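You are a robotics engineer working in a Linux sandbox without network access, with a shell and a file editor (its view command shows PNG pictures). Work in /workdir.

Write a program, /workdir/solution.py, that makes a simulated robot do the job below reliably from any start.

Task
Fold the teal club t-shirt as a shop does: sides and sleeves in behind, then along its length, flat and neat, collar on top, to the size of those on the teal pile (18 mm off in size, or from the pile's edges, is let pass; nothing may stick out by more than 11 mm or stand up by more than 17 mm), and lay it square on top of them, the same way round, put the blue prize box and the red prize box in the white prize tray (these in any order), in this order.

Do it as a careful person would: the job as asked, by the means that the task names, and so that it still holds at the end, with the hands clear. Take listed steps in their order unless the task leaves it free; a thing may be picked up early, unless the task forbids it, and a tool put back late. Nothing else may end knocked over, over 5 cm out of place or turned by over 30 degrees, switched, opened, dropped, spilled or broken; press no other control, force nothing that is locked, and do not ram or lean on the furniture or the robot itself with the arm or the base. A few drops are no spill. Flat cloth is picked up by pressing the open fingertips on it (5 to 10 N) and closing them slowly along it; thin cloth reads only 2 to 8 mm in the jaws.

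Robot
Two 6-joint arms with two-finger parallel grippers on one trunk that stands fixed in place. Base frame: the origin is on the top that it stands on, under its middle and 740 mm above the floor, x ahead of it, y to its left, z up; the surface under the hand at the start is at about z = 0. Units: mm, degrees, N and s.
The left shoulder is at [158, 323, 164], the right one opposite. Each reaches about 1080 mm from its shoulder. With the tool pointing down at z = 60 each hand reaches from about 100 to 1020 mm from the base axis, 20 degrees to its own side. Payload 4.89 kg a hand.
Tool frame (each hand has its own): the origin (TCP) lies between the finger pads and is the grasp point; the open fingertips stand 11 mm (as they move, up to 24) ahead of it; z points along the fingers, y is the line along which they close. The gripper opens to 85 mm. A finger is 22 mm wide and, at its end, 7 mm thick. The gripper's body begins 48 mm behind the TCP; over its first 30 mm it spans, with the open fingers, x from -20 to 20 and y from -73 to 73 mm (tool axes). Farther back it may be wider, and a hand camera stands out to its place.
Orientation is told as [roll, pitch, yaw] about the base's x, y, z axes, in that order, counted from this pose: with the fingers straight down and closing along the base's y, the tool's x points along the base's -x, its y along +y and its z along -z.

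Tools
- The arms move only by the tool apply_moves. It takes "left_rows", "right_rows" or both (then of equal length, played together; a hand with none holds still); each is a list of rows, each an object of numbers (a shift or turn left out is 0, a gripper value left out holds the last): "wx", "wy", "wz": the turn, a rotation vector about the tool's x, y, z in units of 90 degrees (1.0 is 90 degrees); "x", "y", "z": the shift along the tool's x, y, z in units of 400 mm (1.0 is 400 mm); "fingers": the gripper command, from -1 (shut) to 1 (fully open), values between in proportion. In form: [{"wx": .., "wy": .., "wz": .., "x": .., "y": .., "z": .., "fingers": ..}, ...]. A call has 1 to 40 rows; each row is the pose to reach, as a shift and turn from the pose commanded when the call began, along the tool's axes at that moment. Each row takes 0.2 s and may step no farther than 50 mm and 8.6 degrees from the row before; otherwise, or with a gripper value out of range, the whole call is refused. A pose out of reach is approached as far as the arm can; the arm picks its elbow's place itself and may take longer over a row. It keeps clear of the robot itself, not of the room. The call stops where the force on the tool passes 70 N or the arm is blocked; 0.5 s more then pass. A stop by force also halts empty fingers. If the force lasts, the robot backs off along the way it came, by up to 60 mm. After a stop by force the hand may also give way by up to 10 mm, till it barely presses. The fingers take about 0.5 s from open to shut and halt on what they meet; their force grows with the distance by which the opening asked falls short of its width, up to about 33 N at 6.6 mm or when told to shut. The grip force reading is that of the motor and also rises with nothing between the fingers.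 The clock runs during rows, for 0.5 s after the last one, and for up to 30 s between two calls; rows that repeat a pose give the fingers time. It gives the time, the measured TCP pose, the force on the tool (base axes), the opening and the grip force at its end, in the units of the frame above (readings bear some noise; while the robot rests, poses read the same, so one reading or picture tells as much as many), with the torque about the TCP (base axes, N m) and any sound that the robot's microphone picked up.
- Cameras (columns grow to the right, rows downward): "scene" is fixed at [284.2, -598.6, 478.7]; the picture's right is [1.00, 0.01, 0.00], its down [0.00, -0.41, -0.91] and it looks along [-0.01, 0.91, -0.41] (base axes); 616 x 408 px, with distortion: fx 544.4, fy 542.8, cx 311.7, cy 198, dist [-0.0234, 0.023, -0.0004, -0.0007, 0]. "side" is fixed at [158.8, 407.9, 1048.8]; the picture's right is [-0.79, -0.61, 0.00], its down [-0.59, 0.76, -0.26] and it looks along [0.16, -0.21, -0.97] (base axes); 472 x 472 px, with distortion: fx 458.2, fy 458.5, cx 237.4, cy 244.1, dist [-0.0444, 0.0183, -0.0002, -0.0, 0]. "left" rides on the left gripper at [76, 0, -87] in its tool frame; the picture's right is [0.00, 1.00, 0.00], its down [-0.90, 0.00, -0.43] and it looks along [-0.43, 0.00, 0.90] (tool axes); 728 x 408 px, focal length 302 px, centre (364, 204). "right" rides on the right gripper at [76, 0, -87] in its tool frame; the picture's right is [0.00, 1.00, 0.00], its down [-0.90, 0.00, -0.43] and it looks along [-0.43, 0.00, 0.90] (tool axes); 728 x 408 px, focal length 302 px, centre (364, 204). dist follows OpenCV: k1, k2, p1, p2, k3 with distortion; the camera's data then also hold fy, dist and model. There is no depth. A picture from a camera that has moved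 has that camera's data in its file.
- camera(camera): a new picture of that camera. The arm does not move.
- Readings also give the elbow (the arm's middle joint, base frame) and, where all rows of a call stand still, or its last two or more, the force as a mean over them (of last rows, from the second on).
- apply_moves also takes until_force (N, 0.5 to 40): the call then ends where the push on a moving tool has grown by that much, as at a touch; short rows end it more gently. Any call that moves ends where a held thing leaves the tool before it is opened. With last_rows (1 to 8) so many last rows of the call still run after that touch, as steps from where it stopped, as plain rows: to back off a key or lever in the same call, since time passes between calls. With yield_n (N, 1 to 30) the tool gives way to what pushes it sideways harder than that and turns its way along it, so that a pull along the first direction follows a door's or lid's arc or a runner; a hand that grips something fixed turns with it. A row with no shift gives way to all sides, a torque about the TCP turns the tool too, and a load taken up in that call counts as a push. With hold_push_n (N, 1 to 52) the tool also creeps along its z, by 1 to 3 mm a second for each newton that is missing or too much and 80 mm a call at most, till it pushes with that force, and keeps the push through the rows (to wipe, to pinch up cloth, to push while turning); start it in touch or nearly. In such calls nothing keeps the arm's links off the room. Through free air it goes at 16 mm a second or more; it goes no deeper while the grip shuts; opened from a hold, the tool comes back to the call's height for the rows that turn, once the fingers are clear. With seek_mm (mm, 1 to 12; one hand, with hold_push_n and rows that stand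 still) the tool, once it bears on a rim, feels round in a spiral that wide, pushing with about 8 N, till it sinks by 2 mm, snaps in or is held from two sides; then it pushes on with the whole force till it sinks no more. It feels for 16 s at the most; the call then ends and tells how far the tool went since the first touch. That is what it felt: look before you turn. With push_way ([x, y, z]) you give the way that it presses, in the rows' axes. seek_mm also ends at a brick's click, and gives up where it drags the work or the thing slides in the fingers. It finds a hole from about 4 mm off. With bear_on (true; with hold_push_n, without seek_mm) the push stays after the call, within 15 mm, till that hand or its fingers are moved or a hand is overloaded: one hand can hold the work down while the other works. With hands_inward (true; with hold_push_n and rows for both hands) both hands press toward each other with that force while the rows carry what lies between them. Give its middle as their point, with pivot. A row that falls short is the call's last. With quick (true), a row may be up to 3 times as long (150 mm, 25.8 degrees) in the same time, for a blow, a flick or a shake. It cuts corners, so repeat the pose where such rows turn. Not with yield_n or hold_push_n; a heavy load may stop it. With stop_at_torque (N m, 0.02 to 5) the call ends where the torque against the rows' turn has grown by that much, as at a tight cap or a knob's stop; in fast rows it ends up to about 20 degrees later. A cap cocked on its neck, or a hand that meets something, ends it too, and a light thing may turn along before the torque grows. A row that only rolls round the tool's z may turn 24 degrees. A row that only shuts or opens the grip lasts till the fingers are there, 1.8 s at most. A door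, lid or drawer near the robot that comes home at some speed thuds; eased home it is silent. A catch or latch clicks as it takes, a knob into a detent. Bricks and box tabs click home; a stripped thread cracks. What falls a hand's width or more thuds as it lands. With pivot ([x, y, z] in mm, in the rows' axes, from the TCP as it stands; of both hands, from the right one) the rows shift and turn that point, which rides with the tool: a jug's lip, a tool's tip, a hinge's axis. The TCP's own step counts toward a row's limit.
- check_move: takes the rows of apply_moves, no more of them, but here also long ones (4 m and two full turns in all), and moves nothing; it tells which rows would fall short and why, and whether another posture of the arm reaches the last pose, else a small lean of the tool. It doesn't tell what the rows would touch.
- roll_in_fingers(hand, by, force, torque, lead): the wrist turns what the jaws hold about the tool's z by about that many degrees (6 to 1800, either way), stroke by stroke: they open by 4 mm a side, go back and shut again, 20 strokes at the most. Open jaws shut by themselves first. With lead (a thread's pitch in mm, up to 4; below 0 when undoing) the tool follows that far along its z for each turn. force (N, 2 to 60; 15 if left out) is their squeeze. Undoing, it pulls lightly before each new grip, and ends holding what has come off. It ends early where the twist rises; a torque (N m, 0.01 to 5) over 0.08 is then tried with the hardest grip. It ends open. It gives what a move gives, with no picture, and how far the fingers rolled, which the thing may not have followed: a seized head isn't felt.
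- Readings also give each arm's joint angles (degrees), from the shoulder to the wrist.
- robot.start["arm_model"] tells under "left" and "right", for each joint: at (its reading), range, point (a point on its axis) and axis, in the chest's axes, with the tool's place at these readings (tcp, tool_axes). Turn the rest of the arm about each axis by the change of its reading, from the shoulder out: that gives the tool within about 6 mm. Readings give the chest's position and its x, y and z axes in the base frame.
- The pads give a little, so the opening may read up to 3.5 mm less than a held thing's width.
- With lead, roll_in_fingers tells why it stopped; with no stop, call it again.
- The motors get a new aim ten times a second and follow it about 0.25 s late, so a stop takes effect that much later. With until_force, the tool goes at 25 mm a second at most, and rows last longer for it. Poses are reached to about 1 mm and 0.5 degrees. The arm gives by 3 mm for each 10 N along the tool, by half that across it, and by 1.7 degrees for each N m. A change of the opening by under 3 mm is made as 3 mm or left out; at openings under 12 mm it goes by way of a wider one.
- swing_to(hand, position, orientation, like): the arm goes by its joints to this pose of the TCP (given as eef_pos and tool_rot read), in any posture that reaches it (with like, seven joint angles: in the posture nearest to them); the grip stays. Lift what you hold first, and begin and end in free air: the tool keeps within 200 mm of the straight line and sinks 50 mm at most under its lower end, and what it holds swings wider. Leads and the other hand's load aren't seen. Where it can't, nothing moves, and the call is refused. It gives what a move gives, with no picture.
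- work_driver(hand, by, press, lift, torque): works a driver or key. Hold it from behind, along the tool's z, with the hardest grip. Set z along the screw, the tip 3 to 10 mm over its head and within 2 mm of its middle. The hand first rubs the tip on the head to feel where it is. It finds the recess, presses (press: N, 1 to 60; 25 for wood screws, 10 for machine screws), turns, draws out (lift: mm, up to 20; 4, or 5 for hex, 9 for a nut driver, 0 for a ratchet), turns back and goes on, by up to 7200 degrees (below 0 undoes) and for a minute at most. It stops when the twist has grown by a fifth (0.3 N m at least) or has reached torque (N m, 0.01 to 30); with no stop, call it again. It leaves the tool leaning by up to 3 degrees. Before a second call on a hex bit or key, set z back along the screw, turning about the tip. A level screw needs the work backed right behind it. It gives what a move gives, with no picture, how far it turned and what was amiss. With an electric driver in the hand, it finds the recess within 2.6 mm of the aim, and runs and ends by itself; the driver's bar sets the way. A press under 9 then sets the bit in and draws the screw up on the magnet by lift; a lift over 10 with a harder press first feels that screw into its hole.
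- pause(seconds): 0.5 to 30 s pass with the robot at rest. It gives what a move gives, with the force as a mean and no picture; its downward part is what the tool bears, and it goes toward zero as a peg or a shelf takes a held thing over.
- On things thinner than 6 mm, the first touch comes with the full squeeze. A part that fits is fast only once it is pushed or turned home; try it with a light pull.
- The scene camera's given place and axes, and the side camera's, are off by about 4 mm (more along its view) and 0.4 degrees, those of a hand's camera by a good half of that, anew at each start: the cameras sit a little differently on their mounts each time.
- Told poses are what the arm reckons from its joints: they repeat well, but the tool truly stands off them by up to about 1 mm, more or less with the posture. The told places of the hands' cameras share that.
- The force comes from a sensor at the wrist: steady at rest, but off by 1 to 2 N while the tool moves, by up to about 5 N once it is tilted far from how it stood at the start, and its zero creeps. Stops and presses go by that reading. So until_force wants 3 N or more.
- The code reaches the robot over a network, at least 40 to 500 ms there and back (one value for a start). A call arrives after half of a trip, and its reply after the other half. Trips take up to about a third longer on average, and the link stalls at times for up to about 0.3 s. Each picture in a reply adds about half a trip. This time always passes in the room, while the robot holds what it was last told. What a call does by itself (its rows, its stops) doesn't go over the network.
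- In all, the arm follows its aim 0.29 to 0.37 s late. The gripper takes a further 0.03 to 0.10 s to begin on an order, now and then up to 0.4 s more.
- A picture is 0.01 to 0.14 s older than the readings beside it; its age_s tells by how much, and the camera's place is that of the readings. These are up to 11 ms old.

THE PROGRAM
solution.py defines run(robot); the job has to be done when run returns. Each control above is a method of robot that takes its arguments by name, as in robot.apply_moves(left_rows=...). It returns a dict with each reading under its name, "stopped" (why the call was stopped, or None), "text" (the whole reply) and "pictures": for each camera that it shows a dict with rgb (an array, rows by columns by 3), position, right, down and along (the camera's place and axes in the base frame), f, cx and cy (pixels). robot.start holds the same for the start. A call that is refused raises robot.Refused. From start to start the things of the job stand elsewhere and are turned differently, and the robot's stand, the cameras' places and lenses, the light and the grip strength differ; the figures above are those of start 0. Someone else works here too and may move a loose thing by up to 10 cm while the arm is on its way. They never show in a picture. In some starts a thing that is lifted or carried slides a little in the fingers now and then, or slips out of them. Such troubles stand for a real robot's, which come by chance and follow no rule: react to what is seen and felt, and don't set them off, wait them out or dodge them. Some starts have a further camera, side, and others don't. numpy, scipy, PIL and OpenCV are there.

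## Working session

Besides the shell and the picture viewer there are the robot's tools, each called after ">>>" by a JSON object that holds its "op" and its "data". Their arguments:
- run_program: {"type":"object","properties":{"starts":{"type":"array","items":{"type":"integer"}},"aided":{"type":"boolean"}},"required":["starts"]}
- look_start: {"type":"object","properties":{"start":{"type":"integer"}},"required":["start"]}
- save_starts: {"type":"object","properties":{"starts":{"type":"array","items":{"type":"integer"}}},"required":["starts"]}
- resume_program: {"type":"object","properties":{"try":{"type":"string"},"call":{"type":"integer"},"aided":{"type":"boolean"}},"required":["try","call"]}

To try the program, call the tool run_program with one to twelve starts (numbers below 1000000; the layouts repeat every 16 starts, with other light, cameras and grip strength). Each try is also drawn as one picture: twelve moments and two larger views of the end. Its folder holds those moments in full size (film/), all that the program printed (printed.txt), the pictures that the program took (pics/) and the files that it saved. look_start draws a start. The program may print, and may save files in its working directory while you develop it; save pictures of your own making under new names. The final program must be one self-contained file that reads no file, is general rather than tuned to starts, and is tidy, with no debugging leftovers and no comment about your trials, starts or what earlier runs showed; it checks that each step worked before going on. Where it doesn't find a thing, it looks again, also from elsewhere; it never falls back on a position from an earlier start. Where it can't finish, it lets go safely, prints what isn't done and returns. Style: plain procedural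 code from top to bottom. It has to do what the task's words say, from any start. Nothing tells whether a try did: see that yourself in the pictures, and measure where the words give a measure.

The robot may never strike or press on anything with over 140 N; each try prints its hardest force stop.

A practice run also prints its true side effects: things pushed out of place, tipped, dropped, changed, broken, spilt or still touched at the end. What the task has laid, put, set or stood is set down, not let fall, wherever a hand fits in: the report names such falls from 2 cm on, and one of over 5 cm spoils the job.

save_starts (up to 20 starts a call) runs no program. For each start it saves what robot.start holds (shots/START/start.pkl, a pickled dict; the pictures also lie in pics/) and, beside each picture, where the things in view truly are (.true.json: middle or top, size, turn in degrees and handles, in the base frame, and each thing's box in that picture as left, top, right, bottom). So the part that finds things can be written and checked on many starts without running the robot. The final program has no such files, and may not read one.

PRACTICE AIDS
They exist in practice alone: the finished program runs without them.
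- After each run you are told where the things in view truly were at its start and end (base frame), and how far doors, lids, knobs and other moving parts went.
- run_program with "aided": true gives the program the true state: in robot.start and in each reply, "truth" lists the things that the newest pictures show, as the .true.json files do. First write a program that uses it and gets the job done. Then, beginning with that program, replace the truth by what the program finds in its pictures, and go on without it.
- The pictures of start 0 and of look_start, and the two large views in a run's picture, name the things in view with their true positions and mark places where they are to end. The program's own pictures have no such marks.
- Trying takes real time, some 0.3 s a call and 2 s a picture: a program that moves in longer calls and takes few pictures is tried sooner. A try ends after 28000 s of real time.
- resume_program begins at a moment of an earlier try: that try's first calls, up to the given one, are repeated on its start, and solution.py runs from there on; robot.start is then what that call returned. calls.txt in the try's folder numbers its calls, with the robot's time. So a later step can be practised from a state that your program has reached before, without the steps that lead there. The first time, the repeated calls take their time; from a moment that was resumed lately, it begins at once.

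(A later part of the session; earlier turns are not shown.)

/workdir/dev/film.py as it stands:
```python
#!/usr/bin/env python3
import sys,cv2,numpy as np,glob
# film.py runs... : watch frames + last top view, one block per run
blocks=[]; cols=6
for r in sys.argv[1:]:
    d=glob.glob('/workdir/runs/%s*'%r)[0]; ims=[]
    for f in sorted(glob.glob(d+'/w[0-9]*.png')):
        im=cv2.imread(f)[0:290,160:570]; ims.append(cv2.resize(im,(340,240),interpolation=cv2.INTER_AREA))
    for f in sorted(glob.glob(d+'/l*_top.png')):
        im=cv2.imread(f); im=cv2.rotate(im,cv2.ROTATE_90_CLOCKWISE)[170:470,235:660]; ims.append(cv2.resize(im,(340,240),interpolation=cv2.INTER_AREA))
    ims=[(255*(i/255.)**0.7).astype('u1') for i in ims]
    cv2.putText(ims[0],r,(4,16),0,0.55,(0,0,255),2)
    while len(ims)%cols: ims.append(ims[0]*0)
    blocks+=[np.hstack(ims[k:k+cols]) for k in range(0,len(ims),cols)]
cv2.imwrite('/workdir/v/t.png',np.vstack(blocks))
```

View /workdir/v/t.png

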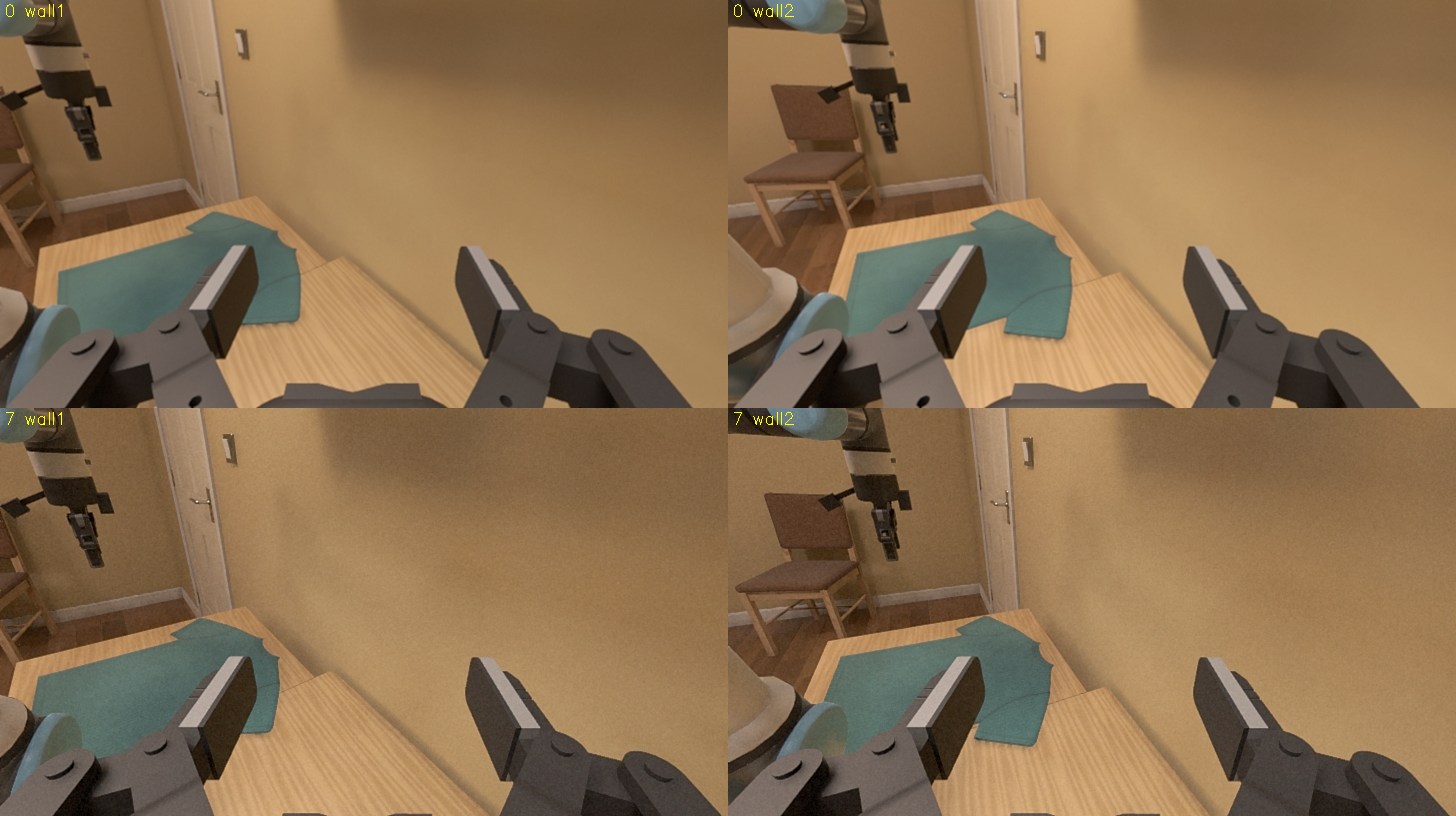

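```bash
cd /workdir/dev; sed -i "s#/l\*_top.png#/l[5-9]*_top.png#; s/cols=6/cols=int(__import__('os').environ.get('C',6))/" film.py; C=5 ./film.py 016_start0 016_start7 016_start5 016_start12; grep -n 'hold\|^\[' ../runs/016_start12/log.txt | cut -c1-130 | sed -n 1,45p
```

```text
1:[1] t=1.8 real=2 l q=[329.8, 749.8, 300.5, -0.0, 0.2, -0.2] F=[-0.1, 0.1, 0.1] w=85.2 g=0.1 
2:[2] t=6.5 real=5 r q=[450.2, 299.4, 170.0, -90.3, 0.1, 79.6] F=[-1.9, -3.2, 2.4] w=85.2 g=0.1 
3:[3] t=11.7 real=10 l q=[449.7, 664.3, 520.0, 159.9, 13.8, -5.1] F=[-1.2, -0.5, 0.1] w=85.2 g=0.0 
4:[5] t=17.3 real=16 l q=[410.3, 663.6, 489.1, 0.2, -11.8, 0.1] F=[0.5, 0.4, 0.5] w=85.2 g=0.0 
8:[8] t=21.7 real=22 l q=[185.8, 828.6, 30.5, -1.2, 0.2, -0.2] F=[-0.9, -0.4, 0.5] w=28.8 g=0.0 
9:[9] t=24.1 real=42 l q=[186.0, 829.2, 26.3, -1.2, 0.1, -0.0] F=[-1.7, -1.3, 8.1] w=3.6 g=27.9 
12:[10] t=27.0 real=94 l q=[183.8, 748.5, 31.0, -0.7, -0.2, 0.0] F=[-0.1, 0.2, 2.6] w=3.6 g=27.4 
13:[12] t=28.9 real=121 l q=[183.9, 748.1, 30.5, -0.7, -0.2, -0.1] F=[0.2, -1.1, 2.6] w=20.4 g=0.1 
14:[13] t=30.5 real=131 l q=[183.8, 733.5, 106.0, -0.7, -0.2, 0.0] F=[-0.6, 0.3, 0.2] w=20.4 g=0.1 
15:[14] t=33.8 real=135 l q=[408.8, 664.5, 490.2, 0.0, -11.8, -0.1] F=[-0.1, 0.5, 0.0] w=85.2 g=0.0 
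18:[16] t=37.7 real=141 l q=[508.4, 899.6, 31.1, 39.0, 0.0, 0.0] F=[-0.4, 0.0, 0.7] w=29.1 g=0.0 
19:[17] t=44.8 real=228 l q=[508.7, 900.0, 26.4, 39.1, 0.2, 0.3] F=[-0.6, 1.8, 8.2] w=4.4 g=9.5 
22:[18] t=49.3 real=330 l q=[516.9, 652.6, 25.1, -32.6, 26.8, 41.9] F=[-2.2, -0.1, -0.7] w=3.6 g=6.5 
23:[20] t=51.1 real=350 l q=[517.0, 652.6, 26.2, -32.6, 26.7, 42.2] F=[-1.7, -0.3, 1.8] w=20.0 g=0.0 
24:[21] t=53.0 real=366 l q=[504.8, 633.5, 102.7, -32.4, 26.7, 41.7] F=[-2.0, -0.6, -1.4] w=19.6 g=0.1 
25:[22] t=56.0 real=374 l q=[409.9, 663.9, 490.4, -0.3, -11.9, 0.2] F=[0.7, -0.1, 0.5] w=85.2 g=0.1 
28:[24] t=61.4 real=381 l q=[345.8, 578.7, 227.1, 161.8, -1.2, -0.2] F=[0.3, 0.3, 0.5] w=28.8 g=0.1 
29:[25] t=62.6 real=383 l q=[340.8, 570.4, 199.7, 177.7, 0.0, 0.1] F=[-0.1, 0.1, -0.1] w=28.8 g=0.0 
30:[30] t=65.9 real=388 l q=[179.1, 524.0, 32.9, 177.7, -31.9, 1.2] F=[0.8, 0.3, 0.6] w=28.8 g=0.1 
31:[31] t=73.0 real=458 l q=[180.3, 524.2, 27.9, 177.7, -31.9, 1.6] F=[2.8, 0.0, 8.2] w=3.2 g=11.7 
34:[32] t=75.8 real=483 l q=[181.5, 601.7, 33.7, 177.9, -32.0, 0.8] F=[0.7, -0.2, 1.5] w=3.2 g=11.7 
35:[34] t=77.7 real=499 l q=[181.6, 601.6, 33.9, 177.9, -32.0, 0.8] F=[0.7, 0.6, 1.1] w=20.0 g=0.1 
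36:[35] t=79.3 real=513 l q=[181.7, 616.6, 107.8, 177.9, -31.9, 0.9] F=[0.9, 0.2, -0.3] w=20.0 g=0.1 
37:[36] t=84.2 real=519 l q=[390.2, 660.5, 454.8, 16.1, -14.1, 0.0] F=[0.7, 0.5, -0.2] w=84.8 g=0.0 
38:[37] t=86.0 real=521 l q=[410.1, 665.0, 489.9, 0.3, -11.9, 0.1] F=[0.0, -0.4, -0.1] w=84.8 g=0.0 
41:[39] t=89.7 real=529 l q=[487.4, 435.9, 32.4, -40.3, 0.1, -0.2] F=[-0.6, -0.3, 0.3] w=28.8 g=0.1 
42:[40] t=93.0 real=562 l q=[488.1, 435.6, 26.4, -40.3, 0.4, -0.3] F=[-0.3, -0.4, 7.8] w=3.6 g=27.6 
45:[41] t=97.5 real=659 l q=[509.5, 688.4, 28.6, 30.0, 24.8, -43.2] F=[-2.2, -0.5, 0.2] w=3.2 g=27.6 
46:[43] t=99.3 real=684 l q=[509.5, 688.4, 29.0, 29.9, 24.8, -43.2] F=[-2.0, -1.8, 2.3] w=20.4 g=0.0 
47:[44] t=101.1 real=697 l q=[498.6, 708.2, 107.5, 30.0, 24.8, -43.1] F=[-1.9, -1.7, -0.4] w=20.4 g=0.0 
48:[45] t=104.2 real=702 l q=[411.3, 665.0, 490.3, 0.2, -12.0, -0.0] F=[0.0, 0.3, -0.4] w=84.8 g=0.0 
52:[47] t=107.7 real=706 l q=[329.4, 639.8, 199.9, 89.5, -0.1, -0.1] F=[-0.1, 0.0, 0.4] w=29.1 g=0.1 
53:[49] t=110.3 real=710 l q=[177.7, 672.1, 31.2, 89.3, -0.1, -0.2] F=[-0.1, -0.2, 0.1] w=29.1 g=0.2 
54:[50] t=117.3 real=763 l q=[177.9, 672.9, 26.6, 89.4, -0.2, 0.2] F=[-1.1, 0.0, 8.3] w=3.2 g=8.6 
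57:[51] t=118.6 real=781 l q=[205.3, 671.8, 42.9, 89.6, -14.9, 0.1] F=[0.3, 0.1, -0.2] w=2.8 g=7.2 
58:[53] t=120.4 real=813 l q=[243.4, 670.9, 49.5, 89.1, -35.1, 0.6] F=[0.9, 0.8, -0.1] w=2.4 g=7.2 
59:[55] t=122.1 real=828 l q=[282.7, 670.8, 50.4, 89.6, -49.9, 0.4] F=[0.9, 0.9, -0.6] w=2.4 g=7.3 
60:[57] t=123.9 real=841 l q=[333.5, 669.7, 54.1, 89.3, -54.8, 0.3] F=[1.6, 0.5, -0.1] w=2.4 g=6.7 
61:[59] t=125.6 real=853 l q=[392.7, 669.6, 75.3, 89.6, -50.3, 0.1] F=[1.3, 0.1, 0.2] w=2.4 g=6.9 
62:[61] t=127.4 real=866 l q=[459.0, 667.7, 108.8, 89.7, -39.9, 0.5] F=[0.8, 0.8, -0.6] w=2.4 g=6.7 
63:[63] t=129.3 real=881 l q=[542.5, 666.8, 107.8, 89.6, -20.1, 0.0] F=[-0.1, 0.7, -0.1] w=2.4 g=6.2 
64:[65] t=131.1 real=900 l q=[619.8, 664.2, 54.3, 89.3, -0.1, -0.2] F=[-0.9, -0.2, 0.3] w=2.4 g=6.2 
65:[67] t=132.9 real=915 l q=[619.6, 664.1, 54.2, 89.3, 0.4, -0.0] F=[-0.7, -0.5, 0.3] w=20.4 g=0.1 
66:[68] t=134.8 real=926 l q=[645.2, 664.6, 123.9, 89.3, -0.2, -0.2] F=[-0.6, -0.5, -0.2] w=20.4 g=0.1 
67:[69] t=136.7 real=928 l q=[454.5, 671.2, 250.0, 89.3, -0.1, -0.2] F=[-0.4, -0.1, -0.4] w=20.4 g=0.1 
```

View /workdir/v/t.png

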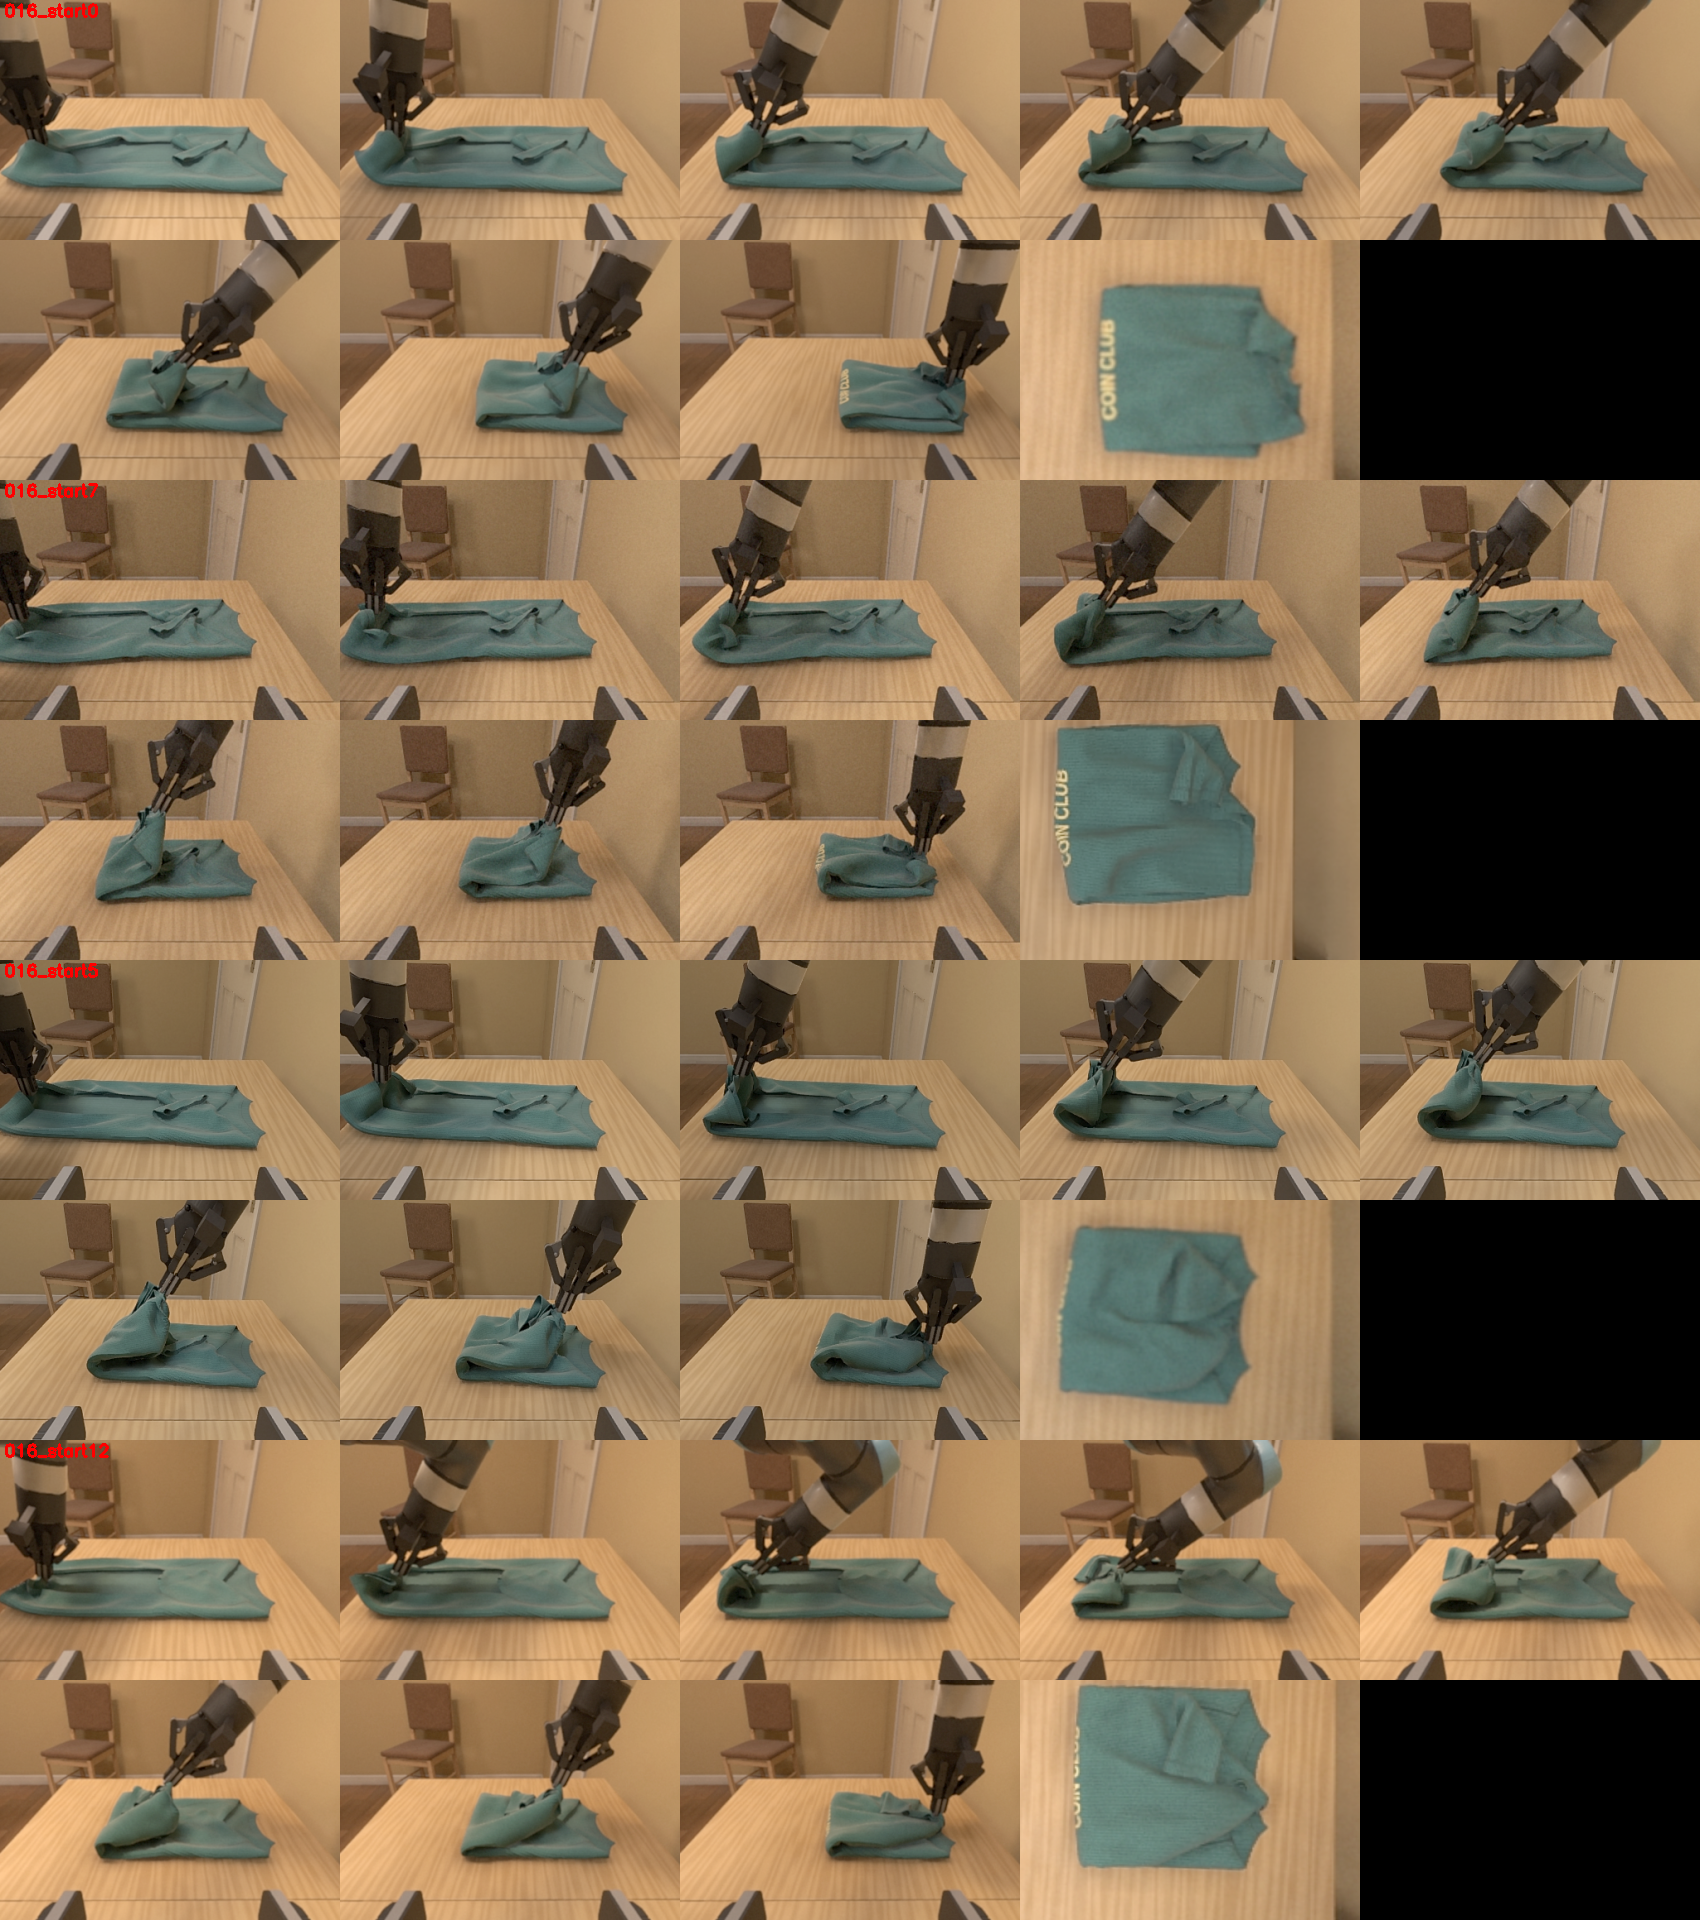

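```bash
cd /workdir; ls; ls dev; ls runs 2>/dev/null | tail -30; cat dev/mk.sh; cat dev/lib.py
```

```text
dev
pics
runs
shots
solution.py
start0
v
act.py
act2.py
act3.py
e1.py
e10.py
e2.py
e3.py
e4.py
e5.py
e6.py
e7.py
e8.py
e9.py
film.py
grips.py
h1.py
kin.py
lib.py
m1.py
m2.py
mk.sh
p1.py
tile.py
tops.py
vis.py
006_start0
006_start12
006_start5
006_start7
007_start0
007_start16
007_start32
007_start48
008_start16
009_start7
010_start7
011_start0
011_start12
011_start5
011_start7
012_start0
013_start0
014_start0
015_start115
015_start19
015_start3
015_start35
015_start51
015_start67
015_start83
015_start99
016_start0
016_start12
016_start5
016_start7
#!/bin/bash
cat /workdir/dev/lib.py "$@" > /workdir/solution.py
import numpy as np, cv2, pickle, time, os, re
from scipy.spatial.transform import Rotation as Rot
from scipy.spatial import cKDTree
from scipy.optimize import least_squares
DOWN = np.diag([-1.0, 1.0, -1.0])
S = {}
def log(*a):
    with open('log.txt', 'a') as f: print(*a, file=f)
def extra(r):
    return ' | '.join(l for l in r['text'].split('\n') if not l.startswith(('clock','left_','right_','chest','left joints','right joints','stopped')))
def startno(): return int(re.search(r'start(\d+)', os.getcwd()).group(1))
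def init(robot):
    S['robot'] = robot; S['r'] = robot.start; S['n'] = 0; S['cal']={}; S['t0']=time.time()
def unit(deg): return np.array([np.cos(np.radians(deg)), np.sin(np.radians(deg))])
def at(xy, z, yaw=0, tilt=0, toward=0):
    return np.array([xy[0], xy[1], z, yaw, *(tilt*unit(toward))], float)
def axes(q):
    return (Rot.from_rotvec([q[5], -q[4], 0], degrees=True)*Rot.from_euler('z', q[3], degrees=True)).as_matrix() @ DOWN
def pose(h):
    r = S['r']; R = Rot.from_euler('xyz', r[h+'_tool_rot'], degrees=True).as_matrix() @ DOWN
    z = R[:, 2]; tilt = np.degrees(np.arccos(np.clip(-z[2], -1, 1)))
    q = at(r[h+'_eef_pos'], r[h+'_eef_pos'][2], 0, tilt, np.degrees(np.arctan2(z[1], z[0])))
    D = axes(q).T @ R; yaw = -np.degrees(np.arctan2(D[1, 0], D[0, 0]))
    j = r[h+'_joint angles']; near = (j[6]-j[0])*(1 if h == 'left' else -1)
    q[3] = near+(yaw-near+180) % 360-180
    return q
def brief(r, hs):
    s = 't=%.1f real=%.0f' % (r['clock'], time.time()-S['t0'])
    for h in hs:
        s += ' %s q=%s F=%s w=%s g=%s' % (h[0], np.round(pose(h),1).tolist(), r[h+'_ft_force'], r[h+'_width'], r[h+'_gripper_force'])
    if r.get('stopped'): s += ' STOP ' + str(r['stopped'])[:90]
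    return s
def rows_for(h, path):
    q0 = pose(h); A = axes(q0); rows = []
    for q, w in path:
        d = A.T @ (q[:3]-q0[:3])/400; v = Rot.from_matrix(A.T @ axes(q)).as_rotvec(degrees=True)/90
        row = dict(zip(('x', 'y', 'z', 'wx', 'wy', 'wz'), map(float, (*d, *v))))
        if w is not None: row['fingers'] = float(np.clip(w/42.5-1, -1, 1))
        rows.append(row)
    return rows
def send(h, path, **kw):
    r = S['robot'].apply_moves(**{h+'_rows': rows_for(h, path)}, **kw); S['r'] = r; S['n'] += 1
    log('[%d]' % S['n'], brief(r, [h]), extra(r))
    return r
def turn_between(a, b): return np.degrees(Rot.from_matrix(axes(a).T @ axes(b)).magnitude())
def move(h, ways, w=None, step=48, turn=8.2, rest=0, **kw):
    if isinstance(ways, np.ndarray): ways = [ways]
    path = []; a = pose(h)
    for b in ways:
        n = int(max(1, np.ceil(np.linalg.norm(b[:3]-a[:3])/step), np.ceil(np.linalg.norm(b[3:]-a[3:])/turn)))
        path += [a+(b-a)*i/n for i in range(1, n+1)]; a = b
    path += [a]*rest
    while path:
        a = pose(h); m = 0
        while m < min(40, len(path)) and turn_between(a, path[m]) < 170: m += 1
        r = send(h, [(q, w) for q in path[:m]], **kw)
        if r['stopped'] or np.linalg.norm(pose(h)-path[m-1]) > 8: return False
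        path = path[m:]
    return True
def check(h, ways):
    r = S['robot'].check_move(**{h+'_rows': rows_for(h, [(q, None) for q in ways])}); S['n'] += 1
    return r['text']
def snap(cam, name):
    r = S['robot'].camera(camera=cam); S['n'] += 1
    pic = r['pictures'][cam]
    pickle.dump(dict(pic=pic, truth=r.get('truth')), open(name+'.pkl', 'wb'))
    cv2.imwrite(name+'.png', pic['rgb'][:, :, ::-1]); S['truth'] = r.get('truth')
    return pic
def truth(name='teal club t-shirt', r=None):
    for o in (r['truth'] if r else S['truth']) or []:
        if o['name'] == name: return o
def project(pic, P):
    d = np.asarray(P, float)-pic['position']
    z = d@pic['along']; x = d@pic['right']/z; y = d@pic['down']/z
    if 'dist' in pic:
        k1, k2, p1, p2, k3 = pic['dist']; r2 = x*x+y*y; g = 1+k1*r2+k2*r2**2+k3*r2**3
        x, y = x*g+2*p1*x*y+p2*(r2+2*x*x), y*g+p1*(r2+2*y*y)+2*p2*x*y
    u = pic['f']*x+pic['cx']; v = pic.get('fy', pic['f'])*y+pic['cy']
    return np.where(z > 1, u, -1e4), np.where(z > 1, v, -1e4)
def topview(pic, x0, x1, y0, y1, z=0, res=1.0):
    xs = np.arange(x1, x0, -res); ys = np.arange(y1, y0, -res)
    X, Y = np.meshgrid(xs, ys, indexing='ij')
    u, v = project(pic, np.dstack([X, Y, np.full_like(X, z)]))
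    return cv2.remap(pic['rgb'], u.astype('f4'), v.astype('f4'), cv2.INTER_LINEAR)
def as_pose(p, R, near):
    z = R[:, 2]; q = at(p, p[2], 0, np.degrees(np.arccos(np.clip(-z[2], -1, 1))), np.degrees(np.arctan2(z[1], z[0])))
    D = axes(q).T @ R; q[3] = near+(-np.degrees(np.arctan2(D[1, 0], D[0, 0]))-near+180) % 360-180
    return q
def pitched(q, deg, toward):
    a = deg*unit(toward)
    return as_pose(q[:3], Rot.from_rotvec([a[1], -a[0], 0], degrees=True).as_matrix()@axes(q), q[3])
```

```bash
cd /workdir/dev; cat vis.py; cat act.py
```

```text
FINGERS = [np.array([[0, 408], [0, 400], [60, 325], [150, 305], [215, 255], [228, 241], [258, 241], [265, 275], [238, 375], [275, 408]]),]
FINGERS.append(np.c_[728-FINGERS[0][:, 0], FINGERS[0][:, 1]]+[-8, 0])
FINGERS.append(np.array([[270, 408], [280, 376], [440, 376], [450, 408]]))
def mounted(pic, e):
    B = np.array([pic['right'], pic['down'], pic['along']]).T
    C = B @ Rot.from_rotvec(e[3:6], degrees=True).as_matrix()
    return dict(pic, position=pic['position']+B@e[:3], right=C[:, 0], down=C[:, 1], along=C[:, 2])
def onplane(pic, uv, z):
    d = np.outer((uv[:, 0]-pic['cx'])/pic['f'], pic['right'])+np.outer((uv[:, 1]-pic['cy'])/pic['f'], pic['down'])+pic['along']
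    return (pic['position']+d*((z-pic['position'][2])/d[:, 2])[:, None])[:, :2]
def plan(pic, centre, half, z):
    g = np.arange(-half, half+1.0); X, Y = np.meshgrid(g+centre[0], g+centre[1])
    u, v = project(pic, np.dstack([X, Y, np.full_like(X, z)])); u = u.astype('f4'); v = v.astype('f4')
    free = np.zeros(pic['rgb'].shape[:2], 'u1'); free[2:-2, 2:-2] = 1
    if 'dist' not in pic:
        for poly in FINGERS: cv2.fillPoly(free, [poly], 0)
        free = cv2.erode(free, np.ones((7, 7), 'u1'))
    return cv2.remap(pic['rgb'].astype('f4'), u, v, cv2.INTER_LINEAR), cv2.remap(free, u, v, cv2.INTER_NEAREST) > 0
def outline(pic, centre, z=3, half=450):
    im, seen = plan(pic, centre, half, z); im = cv2.GaussianBlur(im, (0, 0), 1.2)
    r, g, b = im[..., 0], im[..., 1], im[..., 2]
    m = ((g > r) & seen).astype('u1')
    m = cv2.morphologyEx(m, cv2.MORPH_OPEN, np.ones((3, 3), 'u1'))
    cs = cv2.findContours(m, cv2.RETR_EXTERNAL, cv2.CHAIN_APPROX_NONE)[0]
    cs = [c for c in cs if cv2.contourArea(c) > 5000]
    if not cs: return None
    c = max(cs, key=lambda c: cv2.pointPolygonTest(c, (half, half), True))[:, 0]
    ok = cv2.erode(seen.astype('u1'), np.ones((9, 9), 'u1'), borderValue=0)[c[:, 1], c[:, 0]] > 0
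    return c-half+np.asarray(centre, float), ok
def normals(p, k=5):
    t = np.roll(p, -k, 0)-np.roll(p, k, 0); t /= np.linalg.norm(t, axis=1)[:, None]+1e-9
    return np.c_[-t[:, 1], t[:, 0]]
def calibrate(pics, centre, z=3):
    views = []
    for pic in pics:
        p, ok = outline(pic, centre, z); n = normals(p)
        uv = np.c_[project(pic, np.c_[p, np.full(len(p), z)])]
        views.append((pic, uv[ok], n[ok], np.linalg.norm(np.c_[p, np.full(len(p), z)][ok]-pic['position'], axis=1)/pic['f']))
    def points(e): return [onplane(mounted(pic, e), uv, z)+n*(e[6]*s)[:, None] for pic, uv, n, s in views]
    e = np.zeros(7); spread = np.array([2.5]*3+[0.25]*3+[0.5])
    for reach in (20, 8, 4, 3):
        P = points(e); pairs = []
        for a in range(len(P)):
            tree = cKDTree(P[a])
            for b in range(a+1, len(P)):
                j = np.arange(0, len(P[b]), 6); d, i = tree.query(P[b][j])
                k = (d < reach) & ((views[a][2][i]*views[b][2][j]).sum(1) > 0.9)
                pairs.append((a, b, i[k], j[k]))
        def miss(e):
            P = points(e)
            return np.concatenate([((P[a][i]-P[b][j])*views[a][2][i]).sum(1)/4 for a, b, i, j in pairs]+[e/spread])
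        e = least_squares(miss, e).x
    return e, np.std(miss(e)[:-7])*4
def cross(a, b): return a[0]*b[1]-a[1]*b[0]
def perp(u): return np.array([-u[1], u[0]])
def angle(u): return np.degrees(np.arctan2(u[1], u[0]))
def fit_line(p):
    c = p.mean(0); u = np.linalg.svd(p-c, full_matrices=False)[2][0]
    return c, u*np.sign(u@(p[-1]-p[0]))
def meet(l, m): return l[0]+l[1]*cross(m[0]-l[0], m[1])/cross(l[1], m[1])
def corner(p, i, near=8, far=45):
    """corner of the closed outline p around index i; returns point and the two edge directions leaving it"""
    n = len(p); l = fit_line(p[np.arange(i+near, i+far) % n]); m = fit_line(p[np.arange(i-near, i-far, -1) % n])
    if abs(cross(l[1], m[1])) < 0.3: return p[i], l[1], m[1]
    return meet(l, m), l[1], m[1]
def overview(name, c=None, z=3):
    c = S['c'] if c is None else c
    move('left', at((min(c[0]-20,410),c[1]), 490, 0, 12, 180), 85, rest=2)
    pic = mounted(snap('left', name), S['cal']['left']); log(name, truth())
    cv2.imwrite(name+'_top.png', topview(pic, 100, 760, 320, 960, z=z)[:, :, ::-1])
    S['pic'] = pic
    return outline(pic, c, z)[0]
def survey(c):
    S['c'] = c; pics = []
    for n, q in (('B', at(c+[20, 0], 520, 160, 15, -20)), ('A', at((min(c[0]-20,410),c[1]), 490, 0, 12, 180))):
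        move('left', q, 85, rest=2); pics.append(snap('left', n))
    e, sd = calibrate(pics, c); S['cal']['left'] = e; log('cal', e, sd)
    return outline(mounted(pics[-1], e), c)[0]
def hem_corner(p, u, s):
    i = np.argmax(p@(-0.6*u+s*perp(u))-1e3*(p@u > (p@u).min()+150))
    c, d1, d2 = corner(p, i)
    return (c, d1, d2) if d1@u > d2@u else (c, d2, d1)      # corner, along seam, along hem
def cuff(p, u, s):
    i = np.argmax(p@(0.15*u+s*perp(u))-1e3*(p@u < (p@u).min()+230))
    c, d1, d2 = corner(p, i, 8, 70)
    return (c, d1, d2) if d1@u < d2@u else (c, d2, d1)      # upper corner, along cuff, along top
def frame(p):
    u = np.array([1.0, 0]); l = hem_corner(p, u, 1)[0]; r = hem_corner(p, u, -1)[0]; o = (l+r)/2
    u = (cuff(p, u, 1)[0]+cuff(p, u, -1)[0])/2-o; u /= np.linalg.norm(u)
    return o, u
def pinch(h, xy, yaw, w=22, force=7, z=26, tilt=0, toward=0):
    ok = move(h, [at(xy, 80, yaw, tilt, toward), at(xy, z+5, yaw, tilt, toward)], w)
    q = pose(h)
    ws = [w]*4+list(np.arange(w-5, 11.9, -5))+[0]*3
    r = send(h, [(q, x) for x in ws], hold_push_n=force)
    return r[h+'_width']
def arc(a, b, hgt, n=12):
    out = []
    for s in np.linspace(0, 1, n+1)[1:]:
        q = a+(b-a)*(1-np.cos(np.pi*s))/2; q[2] += hgt*np.sin(np.pi*s); out.append(q)
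    return out
def release(h, w=24, wipe=None):
    q = pose(h); z = axes(q)[:, 2]; send(h, [(q, w)]*2)
    a = q.copy()
    if wipe is None: a[:3] -= z*25
    else: a[:3] += wipe
    b = a.copy(); b[2] += 60
    move(h, [a, b], w, step=20)
def wrap(a, near=0, per=180): return near+(a-near+per/2) % per-per/2
```

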